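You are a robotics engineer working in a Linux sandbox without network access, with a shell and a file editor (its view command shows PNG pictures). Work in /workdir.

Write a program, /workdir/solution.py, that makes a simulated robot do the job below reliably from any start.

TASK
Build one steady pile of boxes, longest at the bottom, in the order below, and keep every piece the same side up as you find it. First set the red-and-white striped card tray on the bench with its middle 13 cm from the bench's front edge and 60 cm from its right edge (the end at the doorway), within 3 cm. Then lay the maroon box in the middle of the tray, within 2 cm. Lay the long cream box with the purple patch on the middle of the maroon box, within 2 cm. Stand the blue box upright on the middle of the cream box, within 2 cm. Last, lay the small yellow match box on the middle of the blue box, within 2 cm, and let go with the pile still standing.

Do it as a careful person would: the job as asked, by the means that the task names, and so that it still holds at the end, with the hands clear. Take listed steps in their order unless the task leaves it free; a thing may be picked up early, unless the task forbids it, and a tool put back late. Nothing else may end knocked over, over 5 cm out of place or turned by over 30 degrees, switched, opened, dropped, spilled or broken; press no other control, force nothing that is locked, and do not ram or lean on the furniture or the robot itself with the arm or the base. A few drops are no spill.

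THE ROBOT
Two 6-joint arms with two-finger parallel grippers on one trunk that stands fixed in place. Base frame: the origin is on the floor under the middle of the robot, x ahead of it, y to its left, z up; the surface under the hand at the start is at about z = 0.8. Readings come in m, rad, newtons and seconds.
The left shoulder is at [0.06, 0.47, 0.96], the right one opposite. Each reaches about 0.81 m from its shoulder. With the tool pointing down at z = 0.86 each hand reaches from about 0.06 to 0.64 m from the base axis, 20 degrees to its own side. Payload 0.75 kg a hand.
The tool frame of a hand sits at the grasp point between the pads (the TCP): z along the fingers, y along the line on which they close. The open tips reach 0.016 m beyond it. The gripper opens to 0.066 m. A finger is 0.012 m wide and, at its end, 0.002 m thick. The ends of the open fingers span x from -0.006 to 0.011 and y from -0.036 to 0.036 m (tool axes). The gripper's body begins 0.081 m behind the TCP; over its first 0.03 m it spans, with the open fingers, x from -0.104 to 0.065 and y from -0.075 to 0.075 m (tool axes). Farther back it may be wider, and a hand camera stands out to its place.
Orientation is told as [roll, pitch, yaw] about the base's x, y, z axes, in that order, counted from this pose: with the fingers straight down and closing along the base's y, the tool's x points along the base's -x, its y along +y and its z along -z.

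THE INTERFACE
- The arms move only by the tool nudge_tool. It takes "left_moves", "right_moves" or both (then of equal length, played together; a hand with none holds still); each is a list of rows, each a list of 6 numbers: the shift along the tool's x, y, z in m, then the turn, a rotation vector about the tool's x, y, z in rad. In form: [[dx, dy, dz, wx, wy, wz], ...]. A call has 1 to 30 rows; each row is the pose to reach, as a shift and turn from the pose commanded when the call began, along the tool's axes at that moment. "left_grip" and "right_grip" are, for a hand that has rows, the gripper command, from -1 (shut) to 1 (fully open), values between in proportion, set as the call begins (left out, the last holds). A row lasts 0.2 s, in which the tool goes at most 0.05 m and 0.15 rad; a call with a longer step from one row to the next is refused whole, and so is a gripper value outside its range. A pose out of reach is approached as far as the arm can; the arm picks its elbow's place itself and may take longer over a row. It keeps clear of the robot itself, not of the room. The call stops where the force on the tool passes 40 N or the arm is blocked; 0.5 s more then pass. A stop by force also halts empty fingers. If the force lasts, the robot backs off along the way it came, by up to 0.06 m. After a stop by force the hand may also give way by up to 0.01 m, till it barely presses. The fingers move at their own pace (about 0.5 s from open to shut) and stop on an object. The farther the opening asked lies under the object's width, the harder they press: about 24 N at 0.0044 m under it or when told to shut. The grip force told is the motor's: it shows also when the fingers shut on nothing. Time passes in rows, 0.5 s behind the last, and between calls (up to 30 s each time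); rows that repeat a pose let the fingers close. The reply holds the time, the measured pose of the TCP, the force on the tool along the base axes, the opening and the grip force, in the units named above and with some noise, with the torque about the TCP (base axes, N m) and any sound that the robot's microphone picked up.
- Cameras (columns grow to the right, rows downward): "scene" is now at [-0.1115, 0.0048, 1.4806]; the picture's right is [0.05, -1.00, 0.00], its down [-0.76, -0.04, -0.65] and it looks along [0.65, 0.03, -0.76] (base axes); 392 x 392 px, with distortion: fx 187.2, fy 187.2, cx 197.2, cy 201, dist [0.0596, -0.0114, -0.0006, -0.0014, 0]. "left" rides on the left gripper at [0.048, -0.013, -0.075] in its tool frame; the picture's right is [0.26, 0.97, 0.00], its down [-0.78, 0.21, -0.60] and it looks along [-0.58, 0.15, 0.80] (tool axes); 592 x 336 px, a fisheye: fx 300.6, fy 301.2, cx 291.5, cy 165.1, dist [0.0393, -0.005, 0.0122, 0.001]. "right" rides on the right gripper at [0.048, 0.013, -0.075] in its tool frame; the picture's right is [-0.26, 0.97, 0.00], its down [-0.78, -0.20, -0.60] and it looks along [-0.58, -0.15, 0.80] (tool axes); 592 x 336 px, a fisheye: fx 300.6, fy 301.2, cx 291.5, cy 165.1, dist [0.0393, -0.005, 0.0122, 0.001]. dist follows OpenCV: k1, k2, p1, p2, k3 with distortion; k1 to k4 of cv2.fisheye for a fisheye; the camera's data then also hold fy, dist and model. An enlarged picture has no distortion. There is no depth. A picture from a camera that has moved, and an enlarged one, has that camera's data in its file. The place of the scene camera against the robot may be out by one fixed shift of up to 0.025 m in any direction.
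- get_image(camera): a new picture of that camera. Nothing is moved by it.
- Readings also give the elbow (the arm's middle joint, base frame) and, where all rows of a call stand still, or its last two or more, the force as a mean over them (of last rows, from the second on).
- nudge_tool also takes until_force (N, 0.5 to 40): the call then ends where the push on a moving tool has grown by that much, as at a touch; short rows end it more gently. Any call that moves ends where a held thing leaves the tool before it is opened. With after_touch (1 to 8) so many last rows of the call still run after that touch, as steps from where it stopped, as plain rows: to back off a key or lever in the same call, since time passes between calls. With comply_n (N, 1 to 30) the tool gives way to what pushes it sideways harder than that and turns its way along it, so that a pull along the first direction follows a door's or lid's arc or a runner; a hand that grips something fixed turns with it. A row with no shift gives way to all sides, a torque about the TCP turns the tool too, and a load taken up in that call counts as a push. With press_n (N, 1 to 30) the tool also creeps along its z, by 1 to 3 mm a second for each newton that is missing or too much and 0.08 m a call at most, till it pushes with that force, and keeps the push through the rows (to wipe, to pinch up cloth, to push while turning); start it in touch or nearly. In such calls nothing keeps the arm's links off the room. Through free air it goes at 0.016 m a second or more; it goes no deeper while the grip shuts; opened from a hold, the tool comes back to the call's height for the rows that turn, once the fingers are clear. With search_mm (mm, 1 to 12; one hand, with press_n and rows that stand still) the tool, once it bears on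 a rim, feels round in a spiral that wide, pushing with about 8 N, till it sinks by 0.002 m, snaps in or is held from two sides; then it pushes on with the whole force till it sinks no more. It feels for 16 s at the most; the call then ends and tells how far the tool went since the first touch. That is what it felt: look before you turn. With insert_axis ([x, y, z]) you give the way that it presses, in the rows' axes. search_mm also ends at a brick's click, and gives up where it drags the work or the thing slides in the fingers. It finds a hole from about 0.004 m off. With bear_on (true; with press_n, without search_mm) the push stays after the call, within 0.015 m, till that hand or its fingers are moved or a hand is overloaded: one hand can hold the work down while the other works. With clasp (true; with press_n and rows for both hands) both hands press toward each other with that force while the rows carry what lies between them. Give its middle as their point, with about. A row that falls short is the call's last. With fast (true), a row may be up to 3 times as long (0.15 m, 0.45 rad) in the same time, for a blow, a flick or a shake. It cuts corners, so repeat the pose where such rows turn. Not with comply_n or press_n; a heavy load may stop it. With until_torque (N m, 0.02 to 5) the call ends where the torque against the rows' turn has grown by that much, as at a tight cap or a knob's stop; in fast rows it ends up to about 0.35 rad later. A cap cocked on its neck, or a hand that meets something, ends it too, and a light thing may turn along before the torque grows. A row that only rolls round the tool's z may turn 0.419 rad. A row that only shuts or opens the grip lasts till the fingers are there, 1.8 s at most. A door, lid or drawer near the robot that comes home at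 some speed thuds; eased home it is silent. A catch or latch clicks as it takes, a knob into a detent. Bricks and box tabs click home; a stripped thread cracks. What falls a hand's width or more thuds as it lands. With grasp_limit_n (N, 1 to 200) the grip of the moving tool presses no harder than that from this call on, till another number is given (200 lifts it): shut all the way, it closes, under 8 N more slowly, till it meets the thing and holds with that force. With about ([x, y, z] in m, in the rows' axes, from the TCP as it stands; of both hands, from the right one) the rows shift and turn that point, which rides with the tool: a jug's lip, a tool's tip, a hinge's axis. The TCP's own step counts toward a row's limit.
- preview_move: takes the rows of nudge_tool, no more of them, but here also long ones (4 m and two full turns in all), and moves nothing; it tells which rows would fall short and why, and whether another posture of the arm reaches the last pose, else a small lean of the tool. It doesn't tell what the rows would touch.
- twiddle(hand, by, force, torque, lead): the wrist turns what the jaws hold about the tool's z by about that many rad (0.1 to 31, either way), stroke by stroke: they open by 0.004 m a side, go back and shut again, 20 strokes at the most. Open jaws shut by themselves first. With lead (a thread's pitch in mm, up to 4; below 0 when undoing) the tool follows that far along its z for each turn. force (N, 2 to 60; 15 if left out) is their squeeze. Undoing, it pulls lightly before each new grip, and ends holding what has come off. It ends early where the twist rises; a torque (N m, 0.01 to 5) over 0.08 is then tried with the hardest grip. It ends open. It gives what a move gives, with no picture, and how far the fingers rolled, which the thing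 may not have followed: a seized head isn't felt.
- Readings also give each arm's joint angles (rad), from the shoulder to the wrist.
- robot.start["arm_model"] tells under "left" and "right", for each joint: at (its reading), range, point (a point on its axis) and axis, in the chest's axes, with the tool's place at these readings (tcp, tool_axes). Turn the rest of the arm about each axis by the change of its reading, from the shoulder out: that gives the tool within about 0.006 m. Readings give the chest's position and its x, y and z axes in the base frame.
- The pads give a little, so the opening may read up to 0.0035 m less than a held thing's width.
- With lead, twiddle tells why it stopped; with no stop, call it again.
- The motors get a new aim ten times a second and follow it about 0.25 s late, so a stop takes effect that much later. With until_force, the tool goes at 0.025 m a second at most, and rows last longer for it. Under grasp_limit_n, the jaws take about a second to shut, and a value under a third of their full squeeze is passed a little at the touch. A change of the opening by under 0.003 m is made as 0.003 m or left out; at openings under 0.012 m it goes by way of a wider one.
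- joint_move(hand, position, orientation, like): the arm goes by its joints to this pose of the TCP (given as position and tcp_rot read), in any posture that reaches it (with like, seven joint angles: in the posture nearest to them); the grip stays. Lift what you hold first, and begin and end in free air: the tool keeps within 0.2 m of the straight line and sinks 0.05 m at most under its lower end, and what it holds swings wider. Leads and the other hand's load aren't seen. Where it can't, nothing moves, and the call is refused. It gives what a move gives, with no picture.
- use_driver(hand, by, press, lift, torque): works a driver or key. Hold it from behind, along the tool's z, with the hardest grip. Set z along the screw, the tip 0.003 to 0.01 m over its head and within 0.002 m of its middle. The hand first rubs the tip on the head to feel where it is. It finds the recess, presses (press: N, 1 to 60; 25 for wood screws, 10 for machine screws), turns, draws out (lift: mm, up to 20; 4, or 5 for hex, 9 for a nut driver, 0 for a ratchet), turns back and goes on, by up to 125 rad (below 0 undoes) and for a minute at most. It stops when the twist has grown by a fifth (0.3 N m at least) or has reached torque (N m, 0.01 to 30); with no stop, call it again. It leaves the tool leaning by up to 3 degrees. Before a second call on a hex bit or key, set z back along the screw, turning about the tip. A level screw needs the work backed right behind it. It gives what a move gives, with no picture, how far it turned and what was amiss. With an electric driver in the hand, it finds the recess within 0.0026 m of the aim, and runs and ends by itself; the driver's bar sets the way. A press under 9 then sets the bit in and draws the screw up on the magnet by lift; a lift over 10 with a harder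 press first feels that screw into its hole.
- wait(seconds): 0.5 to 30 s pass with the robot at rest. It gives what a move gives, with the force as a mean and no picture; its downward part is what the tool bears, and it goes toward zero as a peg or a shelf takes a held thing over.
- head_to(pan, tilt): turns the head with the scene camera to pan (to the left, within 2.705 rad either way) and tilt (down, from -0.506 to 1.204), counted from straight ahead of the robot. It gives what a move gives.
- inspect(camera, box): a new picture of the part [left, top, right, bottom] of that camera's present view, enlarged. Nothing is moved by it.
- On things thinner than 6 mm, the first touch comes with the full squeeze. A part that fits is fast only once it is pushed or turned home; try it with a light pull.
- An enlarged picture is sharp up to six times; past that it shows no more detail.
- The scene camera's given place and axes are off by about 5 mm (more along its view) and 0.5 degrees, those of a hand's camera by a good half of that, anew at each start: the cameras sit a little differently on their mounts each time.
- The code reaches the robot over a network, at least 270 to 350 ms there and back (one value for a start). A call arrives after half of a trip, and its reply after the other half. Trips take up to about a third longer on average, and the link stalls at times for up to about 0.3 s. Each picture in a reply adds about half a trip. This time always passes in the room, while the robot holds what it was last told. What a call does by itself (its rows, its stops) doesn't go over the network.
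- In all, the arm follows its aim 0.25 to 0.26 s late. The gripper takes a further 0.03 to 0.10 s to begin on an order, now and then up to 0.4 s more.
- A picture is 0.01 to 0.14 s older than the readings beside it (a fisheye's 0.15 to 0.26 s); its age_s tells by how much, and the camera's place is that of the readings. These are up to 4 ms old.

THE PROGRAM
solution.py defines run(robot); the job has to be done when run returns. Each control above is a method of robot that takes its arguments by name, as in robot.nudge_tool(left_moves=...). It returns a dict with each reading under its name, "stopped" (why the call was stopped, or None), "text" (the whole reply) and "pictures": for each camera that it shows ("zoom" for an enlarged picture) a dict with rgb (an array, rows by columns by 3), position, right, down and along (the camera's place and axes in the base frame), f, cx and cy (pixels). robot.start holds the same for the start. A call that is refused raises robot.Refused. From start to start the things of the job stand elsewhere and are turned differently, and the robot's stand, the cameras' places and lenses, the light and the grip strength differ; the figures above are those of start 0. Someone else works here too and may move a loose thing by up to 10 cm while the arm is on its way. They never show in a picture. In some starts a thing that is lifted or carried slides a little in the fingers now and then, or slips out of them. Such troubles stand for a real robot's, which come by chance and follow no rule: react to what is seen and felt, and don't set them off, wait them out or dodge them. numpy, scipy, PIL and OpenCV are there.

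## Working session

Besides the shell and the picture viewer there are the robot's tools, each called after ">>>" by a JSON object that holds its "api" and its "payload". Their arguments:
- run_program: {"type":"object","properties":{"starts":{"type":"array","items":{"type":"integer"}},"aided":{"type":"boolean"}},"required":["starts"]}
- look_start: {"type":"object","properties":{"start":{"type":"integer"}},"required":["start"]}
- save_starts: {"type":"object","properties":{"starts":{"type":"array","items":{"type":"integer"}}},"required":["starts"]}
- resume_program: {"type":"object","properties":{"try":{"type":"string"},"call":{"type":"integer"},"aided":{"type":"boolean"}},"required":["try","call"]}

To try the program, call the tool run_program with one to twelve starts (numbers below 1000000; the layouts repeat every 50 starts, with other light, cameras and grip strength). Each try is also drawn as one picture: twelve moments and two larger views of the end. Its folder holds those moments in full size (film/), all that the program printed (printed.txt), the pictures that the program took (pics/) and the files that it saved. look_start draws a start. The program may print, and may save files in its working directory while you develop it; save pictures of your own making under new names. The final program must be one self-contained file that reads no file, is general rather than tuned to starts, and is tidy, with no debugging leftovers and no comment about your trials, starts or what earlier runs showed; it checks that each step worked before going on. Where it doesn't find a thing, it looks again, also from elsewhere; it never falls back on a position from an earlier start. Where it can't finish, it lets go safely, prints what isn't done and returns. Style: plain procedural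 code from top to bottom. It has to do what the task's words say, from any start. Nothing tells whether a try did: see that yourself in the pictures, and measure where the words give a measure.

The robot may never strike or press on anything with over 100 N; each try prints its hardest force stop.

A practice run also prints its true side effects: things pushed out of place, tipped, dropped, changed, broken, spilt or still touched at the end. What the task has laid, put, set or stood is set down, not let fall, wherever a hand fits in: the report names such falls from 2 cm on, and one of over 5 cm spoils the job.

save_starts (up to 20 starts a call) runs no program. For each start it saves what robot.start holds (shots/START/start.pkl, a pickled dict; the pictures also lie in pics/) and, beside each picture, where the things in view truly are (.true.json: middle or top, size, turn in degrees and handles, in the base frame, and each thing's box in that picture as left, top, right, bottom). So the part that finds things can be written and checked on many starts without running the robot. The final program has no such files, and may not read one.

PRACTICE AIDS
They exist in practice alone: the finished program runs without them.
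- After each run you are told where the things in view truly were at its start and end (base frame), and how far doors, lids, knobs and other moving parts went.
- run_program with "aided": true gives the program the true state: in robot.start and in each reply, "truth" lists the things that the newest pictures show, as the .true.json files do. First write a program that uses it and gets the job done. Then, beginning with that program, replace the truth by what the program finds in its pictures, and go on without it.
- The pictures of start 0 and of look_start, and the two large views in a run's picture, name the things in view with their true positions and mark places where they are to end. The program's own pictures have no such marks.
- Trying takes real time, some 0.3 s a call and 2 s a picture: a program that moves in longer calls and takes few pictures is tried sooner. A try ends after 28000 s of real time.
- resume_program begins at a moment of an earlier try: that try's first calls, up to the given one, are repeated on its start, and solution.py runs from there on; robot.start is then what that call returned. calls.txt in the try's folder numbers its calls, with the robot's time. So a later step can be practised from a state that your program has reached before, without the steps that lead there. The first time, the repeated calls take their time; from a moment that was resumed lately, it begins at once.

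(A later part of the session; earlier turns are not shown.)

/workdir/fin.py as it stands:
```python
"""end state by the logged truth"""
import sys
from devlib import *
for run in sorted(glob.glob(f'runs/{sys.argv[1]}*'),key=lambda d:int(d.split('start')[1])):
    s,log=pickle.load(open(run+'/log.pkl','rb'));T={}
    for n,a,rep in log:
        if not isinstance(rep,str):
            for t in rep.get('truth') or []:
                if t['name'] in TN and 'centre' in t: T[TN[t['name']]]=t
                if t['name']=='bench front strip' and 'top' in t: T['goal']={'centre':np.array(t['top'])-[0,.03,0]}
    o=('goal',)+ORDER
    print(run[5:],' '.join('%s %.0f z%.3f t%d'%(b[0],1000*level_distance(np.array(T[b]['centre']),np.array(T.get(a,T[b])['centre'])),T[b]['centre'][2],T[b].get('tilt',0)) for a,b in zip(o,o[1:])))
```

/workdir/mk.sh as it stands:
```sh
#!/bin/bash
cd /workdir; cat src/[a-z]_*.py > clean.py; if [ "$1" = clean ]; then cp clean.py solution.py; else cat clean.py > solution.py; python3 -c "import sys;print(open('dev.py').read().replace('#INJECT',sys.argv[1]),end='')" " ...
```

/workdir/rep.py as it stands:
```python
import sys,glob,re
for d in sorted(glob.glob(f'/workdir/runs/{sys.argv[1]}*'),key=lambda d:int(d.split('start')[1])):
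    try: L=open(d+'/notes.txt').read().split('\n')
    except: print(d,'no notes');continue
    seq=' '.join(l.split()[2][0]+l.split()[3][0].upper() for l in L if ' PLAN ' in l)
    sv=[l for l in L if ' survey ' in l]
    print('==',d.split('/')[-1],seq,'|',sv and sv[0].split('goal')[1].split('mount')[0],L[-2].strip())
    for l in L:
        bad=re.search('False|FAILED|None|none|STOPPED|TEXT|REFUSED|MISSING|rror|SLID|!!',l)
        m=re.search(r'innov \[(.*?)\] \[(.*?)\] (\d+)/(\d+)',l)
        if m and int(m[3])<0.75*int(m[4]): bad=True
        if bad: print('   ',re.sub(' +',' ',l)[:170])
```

View /workdir/v/a.png

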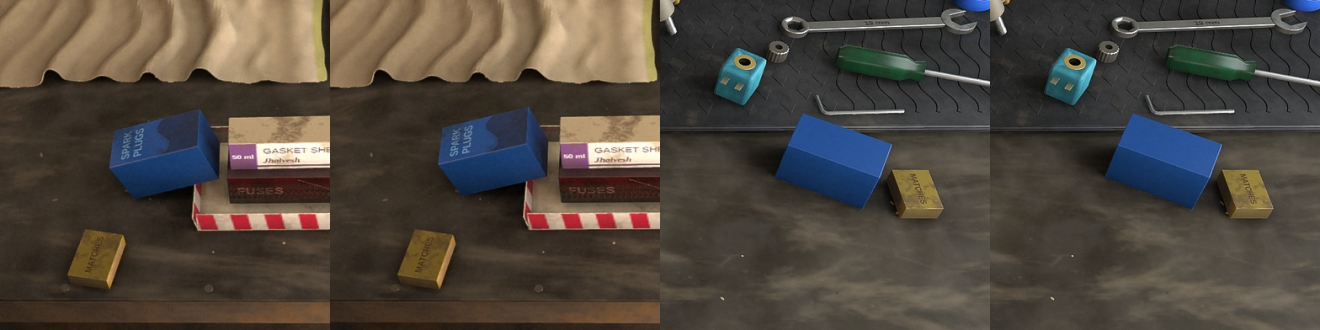

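>>> {"api": "run_program", "payload": {"starts": [116,117,118,119,120,121,122,123,124,125,126,127], "aided": true}}

```text
start 116: the program ran to its end; ended at 524 s after 334 calls; force stops 0; side effects: none; picture: runs/020_start116/film.png
truly, at the start (base frame, m): striped card tray middle [0.431, 0.216, 0.81], turned 0.0 degrees; bench front strip top [0.41, 0.03, 0.8], turned -90.0 degrees; maroon fuse box middle [0.498, -0.216, 0.82], turned -90.0 degrees; striped card tray top [0.431, 0.216, 0.802], turned 0.0 degrees; gasket shellac box middle [0.432, -0.234, 0.818], turned -90.0 degrees; blue spark plug box middle [0.458, 0.104, 0.844], turned -150.0 degrees; yellow match box middle [0.331, 0.028, 0.807], turned -179.0 degrees; teal solenoid coil middle [0.595, -0.252, 0.825], turned -125.0 degrees; black knurled idle screw middle [0.657, -0.18, 0.912], turned 168.0 degrees; thread tape spool middle [0.595, -0.14, 0.813], turned -80.0 degrees; hex key middle [0.575, -0.381, 0.807], turned -88.0 degrees; knurled coil nut middle [0.655, -0.31, 0.811], turned -90.0 degrees; green screwdriver middle [0.612, -0.466, 0.817], turned -107.0 degrees; black-lidded gas reducer middle [0.733, -0.167, 0.857], turned 168.0 degrees; floral cloth middle [0.718, 0.178, 0.804], its own corners [[0.534, 0.384, 0.801], [0.549, -0.03, 0.801], [0.893, -0.03, 0.801], [0.877, 0.394, 0.801]], 84% lying open
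truly, at the end (base frame, m): striped card tray middle [0.41, 0.003, 0.81], turned -90.0 degrees; bench front strip top [0.41, 0.03, 0.8], turned -90.0 degrees; maroon fuse box middle [0.411, 0.004, 0.824], turned -90.0 degrees; striped card tray top [0.41, 0.003, 0.802], turned -90.0 degrees; gasket shellac box middle [0.412, 0.006, 0.862], turned -90.0 degrees; blue spark plug box middle [0.411, 0.005, 0.924], turned -180.0 degrees; yellow match box middle [0.413, 0.005, 0.975], turned 106.0 degrees; hex key middle [0.575, -0.381, 0.807], turned -88.0 degrees; green screwdriver middle [0.612, -0.466, 0.817], turned -107.0 degrees; cotton waste wad middle [0.622, 0.508, 0.82]; teal solenoid coil middle [0.595, -0.252, 0.825], turned -125.0 degrees
truly, parts that move: probe rod slides from -85 (shut) to 0 (open) mm: -0 at the start, -0 to -0 on the way, -0 at the end; vice jaw slides from 0 (shut) to 80 (open) mm: 0 at the start, 0 to 0 on the way, 0 at the end; vice screw bar turns from 0 (shut) to 200 (open) degrees: 0 at the start, 0 to 0 on the way, 0 at the end
The pile is built and the hands are clear.

start 117: the program ran to its end; ended at 652 s after 409 calls; force stops 0; side effects: none; picture: runs/020_start117/film.png
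truly, at the start (base frame, m): striped card tray middle [0.389, 0.189, 0.81], turned 0.0 degrees; bench front strip top [0.36, 0.03, 0.8], turned -90.0 degrees; maroon fuse box middle [0.381, -0.222, 0.82], turned -90.0 degrees; striped card tray top [0.389, 0.189, 0.802], turned 0.0 degrees; gasket shellac box middle [0.317, -0.243, 0.818], turned -90.0 degrees; blue spark plug box middle [0.427, 0.043, 0.844], turned -115.0 degrees; yellow match box middle [0.306, 0.036, 0.807], turned -50.0 degrees; black knurled idle screw middle [0.607, -0.181, 0.912], turned 168.0 degrees; thread tape spool middle [0.545, -0.14, 0.813], turned -80.0 degrees; teal solenoid coil middle [0.545, -0.252, 0.825], turned -125.0 degrees; hex key middle [0.525, -0.381, 0.807], turned -88.0 degrees; floral cloth middle [0.668, 0.178, 0.804], its own corners [[0.484, 0.384, 0.801], [0.499, -0.03, 0.801], [0.843, -0.03, 0.801], [0.827, 0.394, 0.801]], 84% lying open; knurled coil nut middle [0.605, -0.31, 0.811], turned -90.0 degrees; black-lidded gas reducer middle [0.683, -0.168, 0.857], turned 168.0 degrees
truly, at the end (base frame, m): striped card tray middle [0.359, -0.001, 0.81], turned -90.0 degrees; bench front strip top [0.36, 0.03, 0.8], turned -90.0 degrees; maroon fuse box middle [0.359, -0.002, 0.824], turned -90.0 degrees; striped card tray top [0.359, -0.001, 0.802], turned -90.0 degrees; gasket shellac box middle [0.36, -0.001, 0.862], turned -90.0 degrees; blue spark plug box middle [0.362, -0.001, 0.924], turned -179.0 degrees; yellow match box middle [0.362, -0.003, 0.975], turned -89.0 degrees; hex key middle [0.525, -0.381, 0.807], turned -88.0 degrees; green screwdriver middle [0.562, -0.466, 0.817], turned -107.0 degrees; cotton waste wad middle [0.572, 0.508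, 0.82]; teal solenoid coil middle [0.545, -0.252, 0.825], turned -125.0 degrees; black knurled idle screw middle [0.607, -0.181, 0.912], turned 168.0 degrees; knurled coil nut middle [0.605, -0.31, 0.811], turned -90.0 degrees
truly, parts that move: probe rod slides from -85 (shut) to 0 (open) mm: -0 at the start, -0 to -0 on the way, -0 at the end
The pile is built and the hands are clear.

start 118: the program ran to its end; ended at 590 s after 370 calls; force stops 0; side effects: none; picture: runs/020_start118/film.png
truly, at the start (base frame, m): striped card tray middle [0.474, 0.319, 0.81], turned 0.0 degrees; bench front strip top [0.46, 0.08, 0.8], turned -90.0 degrees; maroon fuse box middle [0.517, -0.164, 0.82], turned -90.0 degrees; striped card tray top [0.474, 0.319, 0.802], turned 0.0 degrees; gasket shellac box middle [0.427, -0.134, 0.818], turned -90.0 degrees; blue spark plug box middle [0.465, 0.193, 0.844], turned -3.0 degrees; yellow match box middle [0.448, 0.066, 0.807], turned 50.0 degrees; teal solenoid coil middle [0.645, -0.202, 0.825], turned -125.0 degrees; thread tape spool middle [0.645, -0.09, 0.813], turned -80.0 degrees; black knurled idle screw middle [0.707, -0.13, 0.912], turned 168.0 degrees; hex key middle [0.625, -0.331, 0.807], turned -88.0 degrees; knurled coil nut middle [0.705, -0.26, 0.811], turned -90.0 degrees; green screwdriver middle [0.662, -0.416, 0.817], turned -107.0 degrees
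truly, at the end (base frame, m): striped card tray middle [0.458, 0.048, 0.81], turned -90.0 degrees; bench front strip top [0.46, 0.08, 0.8], turned -90.0 degrees; maroon fuse box middle [0.458, 0.049, 0.824], turned -90.0 degrees; striped card tray top [0.458, 0.048, 0.802], turned -90.0 degrees; gasket shellac box middle [0.457, 0.05, 0.862], turned -90.0 degrees; blue spark plug box middle [0.46, 0.049, 0.924], turned -75.0 degrees; yellow match box middle [0.461, 0.049, 0.975], turned -75.0 degrees; hex key middle [0.625, -0.331, 0.807], turned -88.0 degrees
truly, parts that move: probe rod slides from -85 (shut) to 0 (open) mm: -0 at the start, -0 to -0 on the way, -0 at the end
The pile is built and the hands are clear.

start 119: the program ran to its end; ended at 565 s after 355 calls; force stops 0; side effects: none; picture: runs/020_start119/film.png
truly, at the start (base frame, m): striped card tray middle [0.314, 0.402, 0.81], turned 0.0 degrees; bench front strip top [0.36, 0.08, 0.8], turned -90.0 degrees; maroon fuse box middle [0.393, -0.227, 0.82], turned -90.0 degrees; striped card tray top [0.314, 0.402, 0.802], turned 0.0 degrees; gasket shellac box middle [0.242, -0.141, 0.818], turned -90.0 degrees; blue spark plug box middle [0.448, 0.107, 0.844], turned -84.0 degrees; yellow match box middle [0.297, 0.084, 0.807], turned -106.0 degrees; teal solenoid coil middle [0.545, -0.202, 0.825], turned -125.0 degrees; black knurled idle screw middle [0.607, -0.131, 0.912], turned 168.0 degrees; hex key middle [0.525, -0.331, 0.807], turned -88.0 degrees; thread tape spool middle [0.545, -0.09, 0.813], turned -80.0 degrees; knurled coil nut middle [0.605, -0.26, 0.811], turned -90.0 degrees; green screwdriver middle [0.562, -0.416, 0.817], turned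 -107.0 degrees; black-lidded gas reducer middle [0.683, -0.118, 0.857], turned 168.0 degrees; floral cloth middle [0.668, 0.228, 0.804], its own corners [[0.484, 0.434, 0.801], [0.499, 0.02, 0.801], [0.843, 0.02, 0.801], [0.827, 0.444, 0.801]], 84% lying open; 19 mm spanner middle [0.655, -0.388, 0.809], turned -87.0 degrees
truly, at the end (base frame, m): striped card tray middle [0.359, 0.049, 0.81], turned -90.0 degrees; bench front strip top [0.36, 0.08, 0.8], turned -90.0 degrees; maroon fuse box middle [0.361, 0.05, 0.824], turned -90.0 degrees; striped card tray top [0.359, 0.049, 0.802], turned -90.0 degrees; gasket shellac box middle [0.362, 0.051, 0.862], turned -90.0 degrees; blue spark plug box middle [0.363, 0.052, 0.924], turned -179.0 degrees; yellow match box middle [0.362, 0.053, 0.975], turned -90.0 degrees; hex key middle [0.525, -0.331, 0.807], turned -88.0 degrees; green screwdriver middle [0.562, -0.416, 0.817], turned -107.0 degrees; cotton waste wad middle [0.572, 0.558, 0.82]; teal solenoid coil middle [0.545, -0.202, 0.825], turned -125.0 degrees
truly, parts that move: probe rod slides from -85 (shut) to 0 (open) mm: -0 at the start, -0 to -0 on the way, -0 at the end; vice jaw slides from 0 (shut) to 80 (open) mm: 0 at the start, 0 to 0 on the way, 0 at the end; red test key slides from 0 (shut) to 4 (open) mm: -0 at the start, -0 to -0 on the way, -0 at the end; vice screw bar turns from 0 (shut) to 200 (open) degrees: 0 at the start, 0 to 0 on the way, 0 at the end; tester mains switch turns from -22 (shut) to 22 (open) degrees: -22 at the start, -22 to -22 on the way, -22 at the end
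The pile is built and the hands are clear.

start 120: the program ran to its end; ended at 515 s after 335 calls; force stops 0; side effects: none; picture: runs/020_start120/film.png
truly, at the start (base frame, m): striped card tray middle [0.376, 0.222, 0.81], turned 0.0 degrees; bench front strip top [0.41, 0.03, 0.8], turned -90.0 degrees; maroon fuse box middle [0.432, -0.242, 0.82], turned -90.0 degrees; striped card tray top [0.376, 0.222, 0.802], turned 0.0 degrees; gasket shellac box middle [0.315, -0.203, 0.818], turned -90.0 degrees; blue spark plug box middle [0.433, 0.119, 0.844], turned -121.0 degrees; yellow match box middle [0.4, 0.012, 0.807], turned 177.0 degrees; black knurled idle screw middle [0.657, -0.18, 0.912], turned 168.0 degrees; teal solenoid coil middle [0.595, -0.252, 0.825], turned -125.0 degrees; hex key middle [0.575, -0.381, 0.807], turned -88.0 degrees; thread tape spool middle [0.595, -0.14, 0.813], turned -80.0 degrees; knurled coil nut middle [0.655, -0.31, 0.811], turned -90.0 degrees; green screwdriver middle [0.612, -0.466, 0.817], turned -107.0 degrees; black-lidded gas reducer middle [0.733, -0.167, 0.857], turned 168.0 degrees; 19 mm spanner middle [0.705, -0.437, 0.809], turned -87.0 degrees; floral cloth middle [0.718, 0.178, 0.804], its own corners [[0.534, 0.384, 0.801], [0.549, -0.03, 0.801], [0.893, -0.03, 0.801], [0.877, 0.394, 0.801]], 84% lying open
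truly, at the end (base frame, m): striped card tray middle [0.408, 0.001, 0.81], turned -90.0 degrees; bench front strip top [0.41, 0.03, 0.8], turned -90.0 degrees; maroon fuse box middle [0.411, 0.002, 0.824], turned -91.0 degrees; striped card tray top [0.408, 0.001, 0.802], turned -90.0 degrees; gasket shellac box middle [0.412, 0.001, 0.862], turned -91.0 degrees; blue spark plug box middle [0.41, 0.001, 0.924], turned -165.0 degrees; yellow match box middle [0.41, 0.001, 0.975], turned -107.0 degrees; hex key middle [0.575, -0.381, 0.807], turned -88.0 degrees; green screwdriver middle [0.612, -0.466, 0.817], turned -107.0 degrees; teal solenoid coil middle [0.595, -0.252, 0.825], turned -125.0 degrees; cotton waste wad middle [0.622, 0.508, 0.82]
truly, parts that move: probe rod slides from -85 (shut) to 0 (open) mm: -0 at the start, -0 to -0 on the way, -0 at the end
The pile is built and the hands are clear.

start 121: the program ran to its end; ended at 513 s after 315 calls; force stops 0; side effects: none; picture: runs/020_start121/film.png
truly, at the start (base frame, m): striped card tray middle [0.425, 0.377, 0.81], turned 0.0 degrees; bench front strip top [0.41, 0.08, 0.8], turned -90.0 degrees; maroon fuse box middle [0.445, -0.121, 0.82], turned -90.0 degrees; striped card tray top [0.425, 0.377, 0.802], turned 0.0 degrees; gasket shellac box middle [0.353, -0.163, 0.818], turned -90.0 degrees; blue spark plug box middle [0.504, 0.224, 0.844], turned -2.0 degrees; yellow match box middle [0.397, 0.084, 0.807], turned -102.0 degrees; thread tape spool middle [0.595, -0.09, 0.813], turned -80.0 degrees; teal solenoid coil middle [0.595, -0.202, 0.825], turned -125.0 degrees; black knurled idle screw middle [0.657, -0.13, 0.912], turned 168.0 degrees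; hex key middle [0.575, -0.331, 0.807], turned -88.0 degrees; knurled coil nut middle [0.655, -0.26, 0.811], turned -90.0 degrees; black-lidded gas reducer middle [0.733, -0.117, 0.857], turned 168.0 degrees; green screwdriver middle [0.612, -0.416, 0.817], turned -107.0 degrees
truly, at the end (base frame, m): striped card tray middle [0.408, 0.051, 0.81], turned -90.0 degrees; bench front strip top [0.41, 0.08, 0.8], turned -90.0 degrees; maroon fuse box middle [0.409, 0.051, 0.824], turned -90.0 degrees; striped card tray top [0.408, 0.051, 0.802], turned -90.0 degrees; gasket shellac box middle [0.41, 0.051, 0.862], turned -91.0 degrees; blue spark plug box middle [0.409, 0.05, 0.924], turned -91.0 degrees; yellow match box middle [0.409, 0.05, 0.975], turned -76.0 degrees; hex key middle [0.575, -0.331, 0.807], turned -88.0 degrees; green screwdriver middle [0.612, -0.416, 0.817], turned -107.0 degrees; cotton waste wad middle [0.622, 0.558, 0.82]
truly, parts that move: probe rod slides from -85 (shut) to 0 (open) mm: -0 at the start, -0 to -0 on the way, -0 at the end; vice jaw slides from 0 (shut) to 80 (open) mm: 0 at the start, 0 to 0 on the way, 0 at the end; vice screw bar turns from 0 (shut) to 200 (open) degrees: 0 at the start, 0 to 0 on the way, 0 at the end; red test key slides from 0 (shut) to 4 (open) mm: -0 at the start, -0 to -0 on the way, -0 at the end
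The pile is built and the hands are clear.

start 122: the program ran to its end; ended at 504 s after 311 calls; force stops 0; side effects: none; picture: runs/020_start122/film.png
truly, at the start (base frame, m): striped card tray middle [0.431, 0.275, 0.81], turned 0.0 degrees; bench front strip top [0.41, 0.03, 0.8], turned -90.0 degrees; maroon fuse box middle [0.481, -0.195, 0.82], turned -90.0 degrees; striped card tray top [0.431, 0.275, 0.802], turned 0.0 degrees; gasket shellac box middle [0.374, -0.229, 0.818], turned -90.0 degrees; blue spark plug box middle [0.396, -0.005, 0.844], turned -125.0 degrees; yellow match box middle [0.316, -0.01, 0.807], turned -131.0 degrees; black knurled idle screw middle [0.657, -0.18, 0.912], turned 168.0 degrees; thread tape spool middle [0.595, -0.14, 0.813], turned -80.0 degrees; teal solenoid coil middle [0.595, -0.252, 0.825], turned -125.0 degrees; hex key middle [0.575, -0.381, 0.807], turned -88.0 degrees
truly, at the end (base frame, m): striped card tray middle [0.408, -0.001, 0.81], turned -90.0 degrees; bench front strip top [0.41, 0.03, 0.8], turned -90.0 degrees; maroon fuse box middle [0.408, -0.001, 0.824], turned -90.0 degrees; striped card tray top [0.408, -0.001, 0.802], turned -90.0 degrees; gasket shellac box middle [0.408, 0.0, 0.862], turned -90.0 degrees; blue spark plug box middle [0.408, -0.001, 0.924], turned -165.0 degrees; yellow match box middle [0.408, -0.001, 0.975], turned -105.0 degrees; hex key middle [0.575, -0.381, 0.807], turned -88.0 degrees; green screwdriver middle [0.612, -0.466, 0.817], turned -107.0 degrees; teal solenoid coil middle [0.595, -0.252, 0.825], turned -125.0 degrees; cotton waste wad middle [0.622, 0.508, 0.82]
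truly, parts that move: probe rod slides from -85 (shut) to 0 (open) mm: -0 at the start, -0 to -0 on the way, -0 at the end; vice jaw slides from 0 (shut) to 80 (open) mm: 0 at the start, 0 to 0 on the way, 0 at the end
The pile is built and the hands are clear.

start 123: the program ran to its end; ended at 526 s after 332 calls; force stops 0; side effects: none; picture: runs/020_start123/film.png
truly, at the start (base frame, m): striped card tray middle [0.446, 0.266, 0.81], turned 0.0 degrees; bench front strip top [0.46, 0.03, 0.8], turned -90.0 degrees; maroon fuse box middle [0.528, -0.282, 0.82], turned -90.0 degrees; striped card tray top [0.446, 0.266, 0.802], turned 0.0 degrees; gasket shellac box middle [0.38, -0.276, 0.818], turned -90.0 degrees; blue spark plug box middle [0.468, 0.08, 0.844], turned 28.0 degrees; yellow match box middle [0.354, -0.023, 0.807], turned -44.0 degrees; teal solenoid coil middle [0.645, -0.252, 0.825], turned -125.0 degrees; black knurled idle screw middle [0.707, -0.18, 0.912], turned 168.0 degrees; thread tape spool middle [0.645, -0.14, 0.813], turned -80.0 degrees; hex key middle [0.625, -0.381, 0.807], turned -88.0 degrees; knurled coil nut middle [0.705, -0.31, 0.811], turned -90.0 degrees; green screwdriver middle [0.662, -0.466, 0.817], turned -107.0 degrees; black-lidded gas reducer middle [0.783, -0.167, 0.857], turned 168.0 degrees
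truly, at the end (base frame, m): striped card tray middle [0.457, 0.0, 0.81], turned -90.0 degrees; bench front strip top [0.46, 0.03, 0.8], turned -90.0 degrees; maroon fuse box middle [0.456, -0.001, 0.824], turned -91.0 degrees; striped card tray top [0.457, 0.0, 0.802], turned -90.0 degrees; gasket shellac box middle [0.456, -0.001, 0.862], turned -91.0 degrees; blue spark plug box middle [0.457, -0.001, 0.924], turned -76.0 degrees; yellow match box middle [0.456, -0.001, 0.975], turned 74.0 degrees; hex key middle [0.625, -0.381, 0.807], turned -88.0 degrees
truly, parts that move: probe rod slides from -85 (shut) to 0 (open) mm: -0 at the start, -0 to -0 on the way, -0 at the end
The pile is built and the hands are clear.

start 124: the program ran to its end; ended at 502 s after 325 calls; force stops 0; side effects: none; picture: runs/020_start124/film.png
truly, at the start (base frame, m): striped card tray middle [0.374, 0.214, 0.81], turned 0.0 degrees; bench front strip top [0.41, -0.02, 0.8], turned -90.0 degrees; maroon fuse box middle [0.431, -0.234, 0.82], turned -90.0 degrees; striped card tray top [0.374, 0.214, 0.802], turned 0.0 degrees; gasket shellac box middle [0.351, -0.277, 0.818], turned -90.0 degrees; blue spark plug box middle [0.435, 0.021, 0.844], turned -8.0 degrees; yellow match box middle [0.352, 0.108, 0.807], turned 175.0 degrees; black knurled idle screw middle [0.657, -0.231, 0.912], turned 168.0 degrees; teal solenoid coil middle [0.595, -0.302, 0.825], turned -125.0 degrees; thread tape spool middle [0.595, -0.19, 0.813], turned -80.0 degrees; hex key middle [0.575, -0.431, 0.807], turned -88.0 degrees; floral cloth middle [0.718, 0.128, 0.804], its own corners [[0.534, 0.334, 0.801], [0.549, -0.08, 0.801], [0.893, -0.08, 0.801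], [0.877, 0.344, 0.801]], 84% lying open
truly, at the end (base frame, m): striped card tray middle [0.413, -0.05, 0.81], turned -90.0 degrees; bench front strip top [0.41, -0.02, 0.8], turned -90.0 degrees; maroon fuse box middle [0.414, -0.05, 0.824], turned -90.0 degrees; striped card tray top [0.413, -0.05, 0.802], turned -90.0 degrees; gasket shellac box middle [0.415, -0.049, 0.862], turned -89.0 degrees; blue spark plug box middle [0.414, -0.048, 0.924], turned 1.0 degrees; yellow match box middle [0.413, -0.047, 0.975], turned 15.0 degrees; hex key middle [0.575, -0.431, 0.807], turned -88.0 degrees; cotton waste wad middle [0.622, 0.458, 0.82]; teal solenoid coil middle [0.595, -0.302, 0.825], turned -125.0 degrees; green screwdriver middle [0.612, -0.516, 0.817], turned -107.0 degrees; black knurled idle screw middle [0.657, -0.231, 0.912], turned 168.0 degrees
truly, parts that move: probe rod slides from -85 (shut) to 0 (open) mm: -0 at the start, -0 to -0 on the way, -0 at the end
The pile is built and the hands are clear.

start 125: the program ran to its end; ended at 519 s after 316 calls; force stops 0; side effects: none; picture: runs/020_start125/film.png
truly, at the start (base frame, m): striped card tray middle [0.411, 0.322, 0.81], turned 0.0 degrees; bench front strip top [0.41, 0.03, 0.8], turned -90.0 degrees; maroon fuse box middle [0.406, -0.232, 0.82], turned -90.0 degrees; striped card tray top [0.411, 0.322, 0.802], turned 0.0 degrees; gasket shellac box middle [0.294, -0.223, 0.818], turned -90.0 degrees; blue spark plug box middle [0.465, -0.035, 0.844], turned 4.0 degrees; yellow match box middle [0.39, 0.017, 0.807], turned -15.0 degrees; black knurled idle screw middle [0.657, -0.181, 0.912], turned 168.0 degrees; teal solenoid coil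 middle [0.595, -0.252, 0.825], turned -125.0 degrees; hex key middle [0.575, -0.381, 0.807], turned -88.0 degrees; thread tape spool middle [0.595, -0.14, 0.813], turned -80.0 degrees; knurled coil nut middle [0.655, -0.31, 0.811], turned -90.0 degrees; floral cloth middle [0.718, 0.178, 0.804], its own corners [[0.534, 0.384, 0.801], [0.549, -0.03, 0.801], [0.893, -0.03, 0.801], [0.877, 0.394, 0.801]], 84% lying open; green screwdriver middle [0.612, -0.466, 0.817], turned -107.0 degrees
truly, at the end (base frame, m): striped card tray middle [0.412, 0.0, 0.81], turned -90.0 degrees; bench front strip top [0.41, 0.03, 0.8], turned -90.0 degrees; maroon fuse box middle [0.414, 0.0, 0.824], turned -90.0 degrees; striped card tray top [0.412, 0.0, 0.802], turned -90.0 degrees; gasket shellac box middle [0.415, 0.001, 0.862], turned -90.0 degrees; blue spark plug box middle [0.417, 0.0, 0.924], turned 90.0 degrees; yellow match box middle [0.416, 0.001, 0.975], turned -76.0 degrees; hex key middle [0.575, -0.381, 0.807], turned -88.0 degrees; green screwdriver middle [0.612, -0.466, 0.817], turned -107.0 degrees; cotton waste wad middle [0.622, 0.508, 0.82]; teal solenoid coil middle [0.595, -0.252, 0.825], turned -125.0 degrees
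truly, parts that move: probe rod slides from -85 (shut) to 0 (open) mm: -0 at the start, -0 to -0 on the way, -0 at the end; vice jaw slides from 0 (shut) to 80 (open) mm: 0 at the start, 0 to 0 on the way, 0 at the end; vice screw bar turns from 0 (shut) to 200 (open) degrees: 0 at the start, 0 to 0 on the way, 0 at the end
The pile is built and the hands are clear.

start 126: the program ran to its end; ended at 550 s after 334 calls; force stops 0; side effects: none; picture: runs/020_start126/film.png
truly, at the start (base frame, m): striped card tray middle [0.429, 0.305, 0.81], turned 0.0 degrees; bench front strip top [0.41, 0.03, 0.8], turned -90.0 degrees; maroon fuse box middle [0.451, -0.277, 0.82], turned -90.0 degrees; striped card tray top [0.429, 0.305, 0.802], turned 0.0 degrees; gasket shellac box middle [0.297, -0.174, 0.818], turned -90.0 degrees; blue spark plug box middle [0.401, 0.096, 0.844], turned 48.0 degrees; yellow match box middle [0.342, -0.001, 0.807], turned -106.0 degrees; black knurled idle screw middle [0.657, -0.181, 0.912], turned 168.0 degrees; thread tape spool middle [0.595, -0.14, 0.813], turned -80.0 degrees; teal solenoid coil middle [0.595, -0.252, 0.825], turned -125.0 degrees; knurled coil nut middle [0.655, -0.31, 0.811], turned -90.0 degrees
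truly, at the end (base frame, m): striped card tray middle [0.409, 0.0, 0.81], turned -90.0 degrees; bench front strip top [0.41, 0.03, 0.8], turned -90.0 degrees; maroon fuse box middle [0.408, -0.001, 0.824], turned -90.0 degrees; striped card tray top [0.409, 0.0, 0.802], turned -90.0 degrees; gasket shellac box middle [0.408, 0.0, 0.862], turned -90.0 degrees; blue spark plug box middle [0.408, 0.0, 0.924], turned 15.0 degrees; yellow match box middle [0.409, 0.0, 0.975], turned -105.0 degrees; hex key middle [0.575, -0.381, 0.807], turned -88.0 degrees; green screwdriver middle [0.612, -0.466, 0.817], turned -107.0 degrees; cotton waste wad middle [0.622, 0.508, 0.82]
truly, parts that move: probe rod slides from -85 (shut) to 0 (open) mm: -0 at the start, -0 to -0 on the way, -0 at the end; vice jaw slides from 0 (shut) to 80 (open) mm: 0 at the start, 0 to 0 on the way, 0 at the end
The pile is built and the hands are clear.

start 127: the program ran to its end; ended at 525 s after 329 calls; force stops 0; side effects: none; picture: runs/020_start127/film.png
truly, at the start (base frame, m): striped card tray middle [0.487, 0.271, 0.81], turned 0.0 degrees; bench front strip top [0.46, 0.03, 0.8], turned -90.0 degrees; maroon fuse box middle [0.446, -0.25, 0.82], turned -90.0 degrees; striped card tray top [0.487, 0.271, 0.802], turned 0.0 degrees; gasket shellac box middle [0.376, -0.175, 0.818], turned -90.0 degrees; blue spark plug box middle [0.489, 0.103, 0.844], turned -98.0 degrees; yellow match box middle [0.363, 0.172, 0.807], turned -74.0 degrees; vice jaw middle [0.351, 0.92, 0.864], slid to 0.0 (shut 0.0, open 0.08); vice screw bar middle [0.263, 0.92, 0.846], turned to 0.0 degrees (shut 0.0, open 200.0)
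truly, at the end (base frame, m): striped card tray middle [0.458, 0.0, 0.81], turned -90.0 degrees; bench front strip top [0.46, 0.03, 0.8], turned -90.0 degrees; maroon fuse box middle [0.46, -0.001, 0.824], turned -90.0 degrees; striped card tray top [0.458, 0.0, 0.802], turned -90.0 degrees; gasket shellac box middle [0.46, -0.002, 0.862], turned -90.0 degrees; blue spark plug box middle [0.461, -0.001, 0.924], turned -164.0 degrees; yellow match box middle [0.463, -0.001, 0.975], turned -74.0 degrees; hex key middle [0.625, -0.381, 0.807], turned -88.0 degrees
truly, parts that move: vice jaw slides from 0 (shut) to 80 (open) mm: 0 at the start, 0 to 0 on the way, 0 at the end; vice screw bar turns from 0 (shut) to 200 (open) degrees: 0 at the start, 0 to 0 on the way, 0 at the end; probe rod slides from -85 (shut) to 0 (open) mm: -0 at the start, -0 to -0 on the way, -0 at the end; red test key slides from 0 (shut) to 4 (open) mm: -0 at the start, -0 to -0 on the way, -0 at the end; tester mains switch turns from -22 (shut) to 22 (open) degrees: -22 at the start, -22 to -22 on the way, -22 at the end
The pile is built and the hands are clear.
```

```bash
cd /workdir && python3 rep.py 020 | grep -v '!! seat' | cut -c1-150; python3 fin.py 020; cp -r src src_020; ./mk.sh clean; awk 'length>100' solution.py; grep -n "print(\|open(\|truth\|pickle\|import" solution.py; python3 -m pyflakes solution.py 2>&1 | head
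```

```text
== 020_start116 bL yL tL mR cR bL yL |  [403.8   5.8 800. ] yaw -0.5  334 cpu 39 clock 520.3
== 020_start117 bL yL tL mR mR cR cR bL yL |  [366.9  14.  800. ] yaw 0.0  409 cpu 45 clock 648.7
    198 STOPPED stopped in row 1 (right hand): the held thing left the tool; the commanded pose is now the measured one
    198 TEXT ['stopped in row 1 (right hand): the held thing left the tool; the commanded pose is now the measured one']
    198 set_down False
    198 set_down False
    264 STOPPED stopped in row 9 (right hand): the held thing left the tool; the commanded pose is now the measured one
    264 TEXT ['stopped in row 9 (right hand): the held thing left the tool; the commanded pose is now the measured one']
    264 set_down False
    264 set_down False
    279 sight right innov [ 0.5 0.4 -0.6] [ 0.1 -0.2 0. ] 41/58 c1.00
== 020_start118 bL bL yL tL mR mR cR bL yL |  [467.   44.1 800. ] yaw 0.2  370 cpu 45 clock 587.0
     42 sight FAILED left innov [-1. 0.3 -1.1] [-0. -0.1 0.1] 19/77 c0.25
     43 pick_up False width 0.0661
    179 lift False
== 020_start119 bL yL yL tL mR cL bL yL |  [357.6  57.8 800. ] yaw -0.5  355 cpu 41 clock 562.3
     82 sight FAILED left innov [ 0.7 0.1 -0.1] [-0. -0. -0.4] 15/67 c0.00
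     83 pick_up False width 0.058
== 020_start120 bL yR tL tL mR cR bL yR |  [421.1   0.1 800. ] yaw 0.2  335 cpu 41 clock 512.4
    118 sight FAILED left innov [0.2 0. 0.9] [-0.2 -0.1 0. ] 8/15 c0.38
    119 pick_up False width 0.03
== 020_start121 bL yL tL mR cR bL yL |  [403.8  50.  800. ] yaw 0.0  315 cpu 37 clock 509.1
== 020_start122 bL yR tL mR cR bL yR |  [410.8  -4.  800. ] yaw 0.0  311 cpu 38 clock 500.4
== 020_start123 bL yR tL mR cR bL yR |  [465.   -0.3 800. ] yaw -0.7  332 cpu 39 clock 523.2
== 020_start124 bR yL tL mR cR bR yL |  [413.3 -40.1 800. ] yaw -0.2  325 cpu 38 clock 499.4
== 020_start125 bR yL tL mR cR bR yL |  [409.  10. 800.] yaw 0.0  316 cpu 37 clock 515.1
== 020_start126 bL bL yR tL mR cR bL yR |  [419.2   6.  800. ] yaw 0.0  334 cpu 42 clock 547.0
     42 sight FAILED left innov [-1.2 -0.3 1.2] [0.2 0.1 0.2] 6/69 c0.12
     43 pick_up False width 0.0659
== 020_start127 bL yL tL mR cR bL yL |  [452.6  10.  800. ] yaw 0.0  329 cpu 38 clock 521.2
020_start116 t 3 z0.810 t0 m 1 z0.824 t0 c 2 z0.862 t0 b 1 z0.924 t0 y 2 z0.975 t0
020_start117 t 1 z0.810 t0 m 1 z0.824 t0 c 1 z0.862 t0 b 2 z0.924 t0 y 2 z0.975 t0
020_start118 t 3 z0.810 t0 m 1 z0.824 t0 c 1 z0.862 t0 b 3 z0.924 t0 y 1 z0.975 t0
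020_start119 t 1 z0.810 t0 m 2 z0.824 t0 c 1 z0.862 t0 b 1 z0.924 t0 y 1 z0.975 t0
020_start120 t 2 z0.810 t0 m 3 z0.824 t0 c 1 z0.862 t0 b 2 z0.924 t0 y 0 z0.975 t0
020_start121 t 2 z0.810 t0 m 1 z0.824 t0 c 1 z0.862 t0 b 1 z0.924 t0 y 0 z0.975 t0
020_start122 t 2 z0.810 t0 m 0 z0.824 t0 c 1 z0.862 t0 b 1 z0.924 t0 y 0 z0.975 t0
020_start123 t 3 z0.810 t0 m 1 z0.824 t0 c 0 z0.862 t0 b 1 z0.924 t0 y 1 z0.975 t0
020_start124 t 3 z0.810 t0 m 1 z0.824 t0 c 1 z0.862 t0 b 1 z0.924 t0 y 1 z0.975 t0
020_start125 t 2 z0.810 t0 m 2 z0.824 t0 c 1 z0.862 t0 b 2 z0.924 t0 y 1 z0.975 t0
020_start126 t 1 z0.810 t0 m 1 z0.824 t0 c 1 z0.862 t0 b 0 z0.924 t0 y 1 z0.975 t0
020_start127 t 2 z0.810 t0 m 2 z0.824 t0 c 1 z0.862 t0 b 1 z0.924 t0 y 2 z0.975 t0
1739 clean.py
10:import itertools
12:import cv2
13:import numpy as np
14:from scipy.spatial.transform import Rotation
179:def outside_footprint(thing, points):
188:    return min(outside_footprint(first, along_edges(corners(second), 0.01)).min(),
189:               outside_footprint(second, along_edges(corners(first), 0.01)).min())
1111:        near = outside_footprint(thing, points) < 0.025
1172:              if outside_footprint(other, thing["p"]) < 0 and surface_of(other) < thing["p"][2]]
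1183:            and outside_footprint(lower, upper["p"]) < 0)
1244:        room = np.minimum(room, outside_footprint(other, spots) - radius - wanted)
1737:        print(f"Stopped because {trouble}. Not in the pile: {undone}.")
1739:        print("The pile is built and the hands are clear.")
python3.13: No module named pyflakes
```

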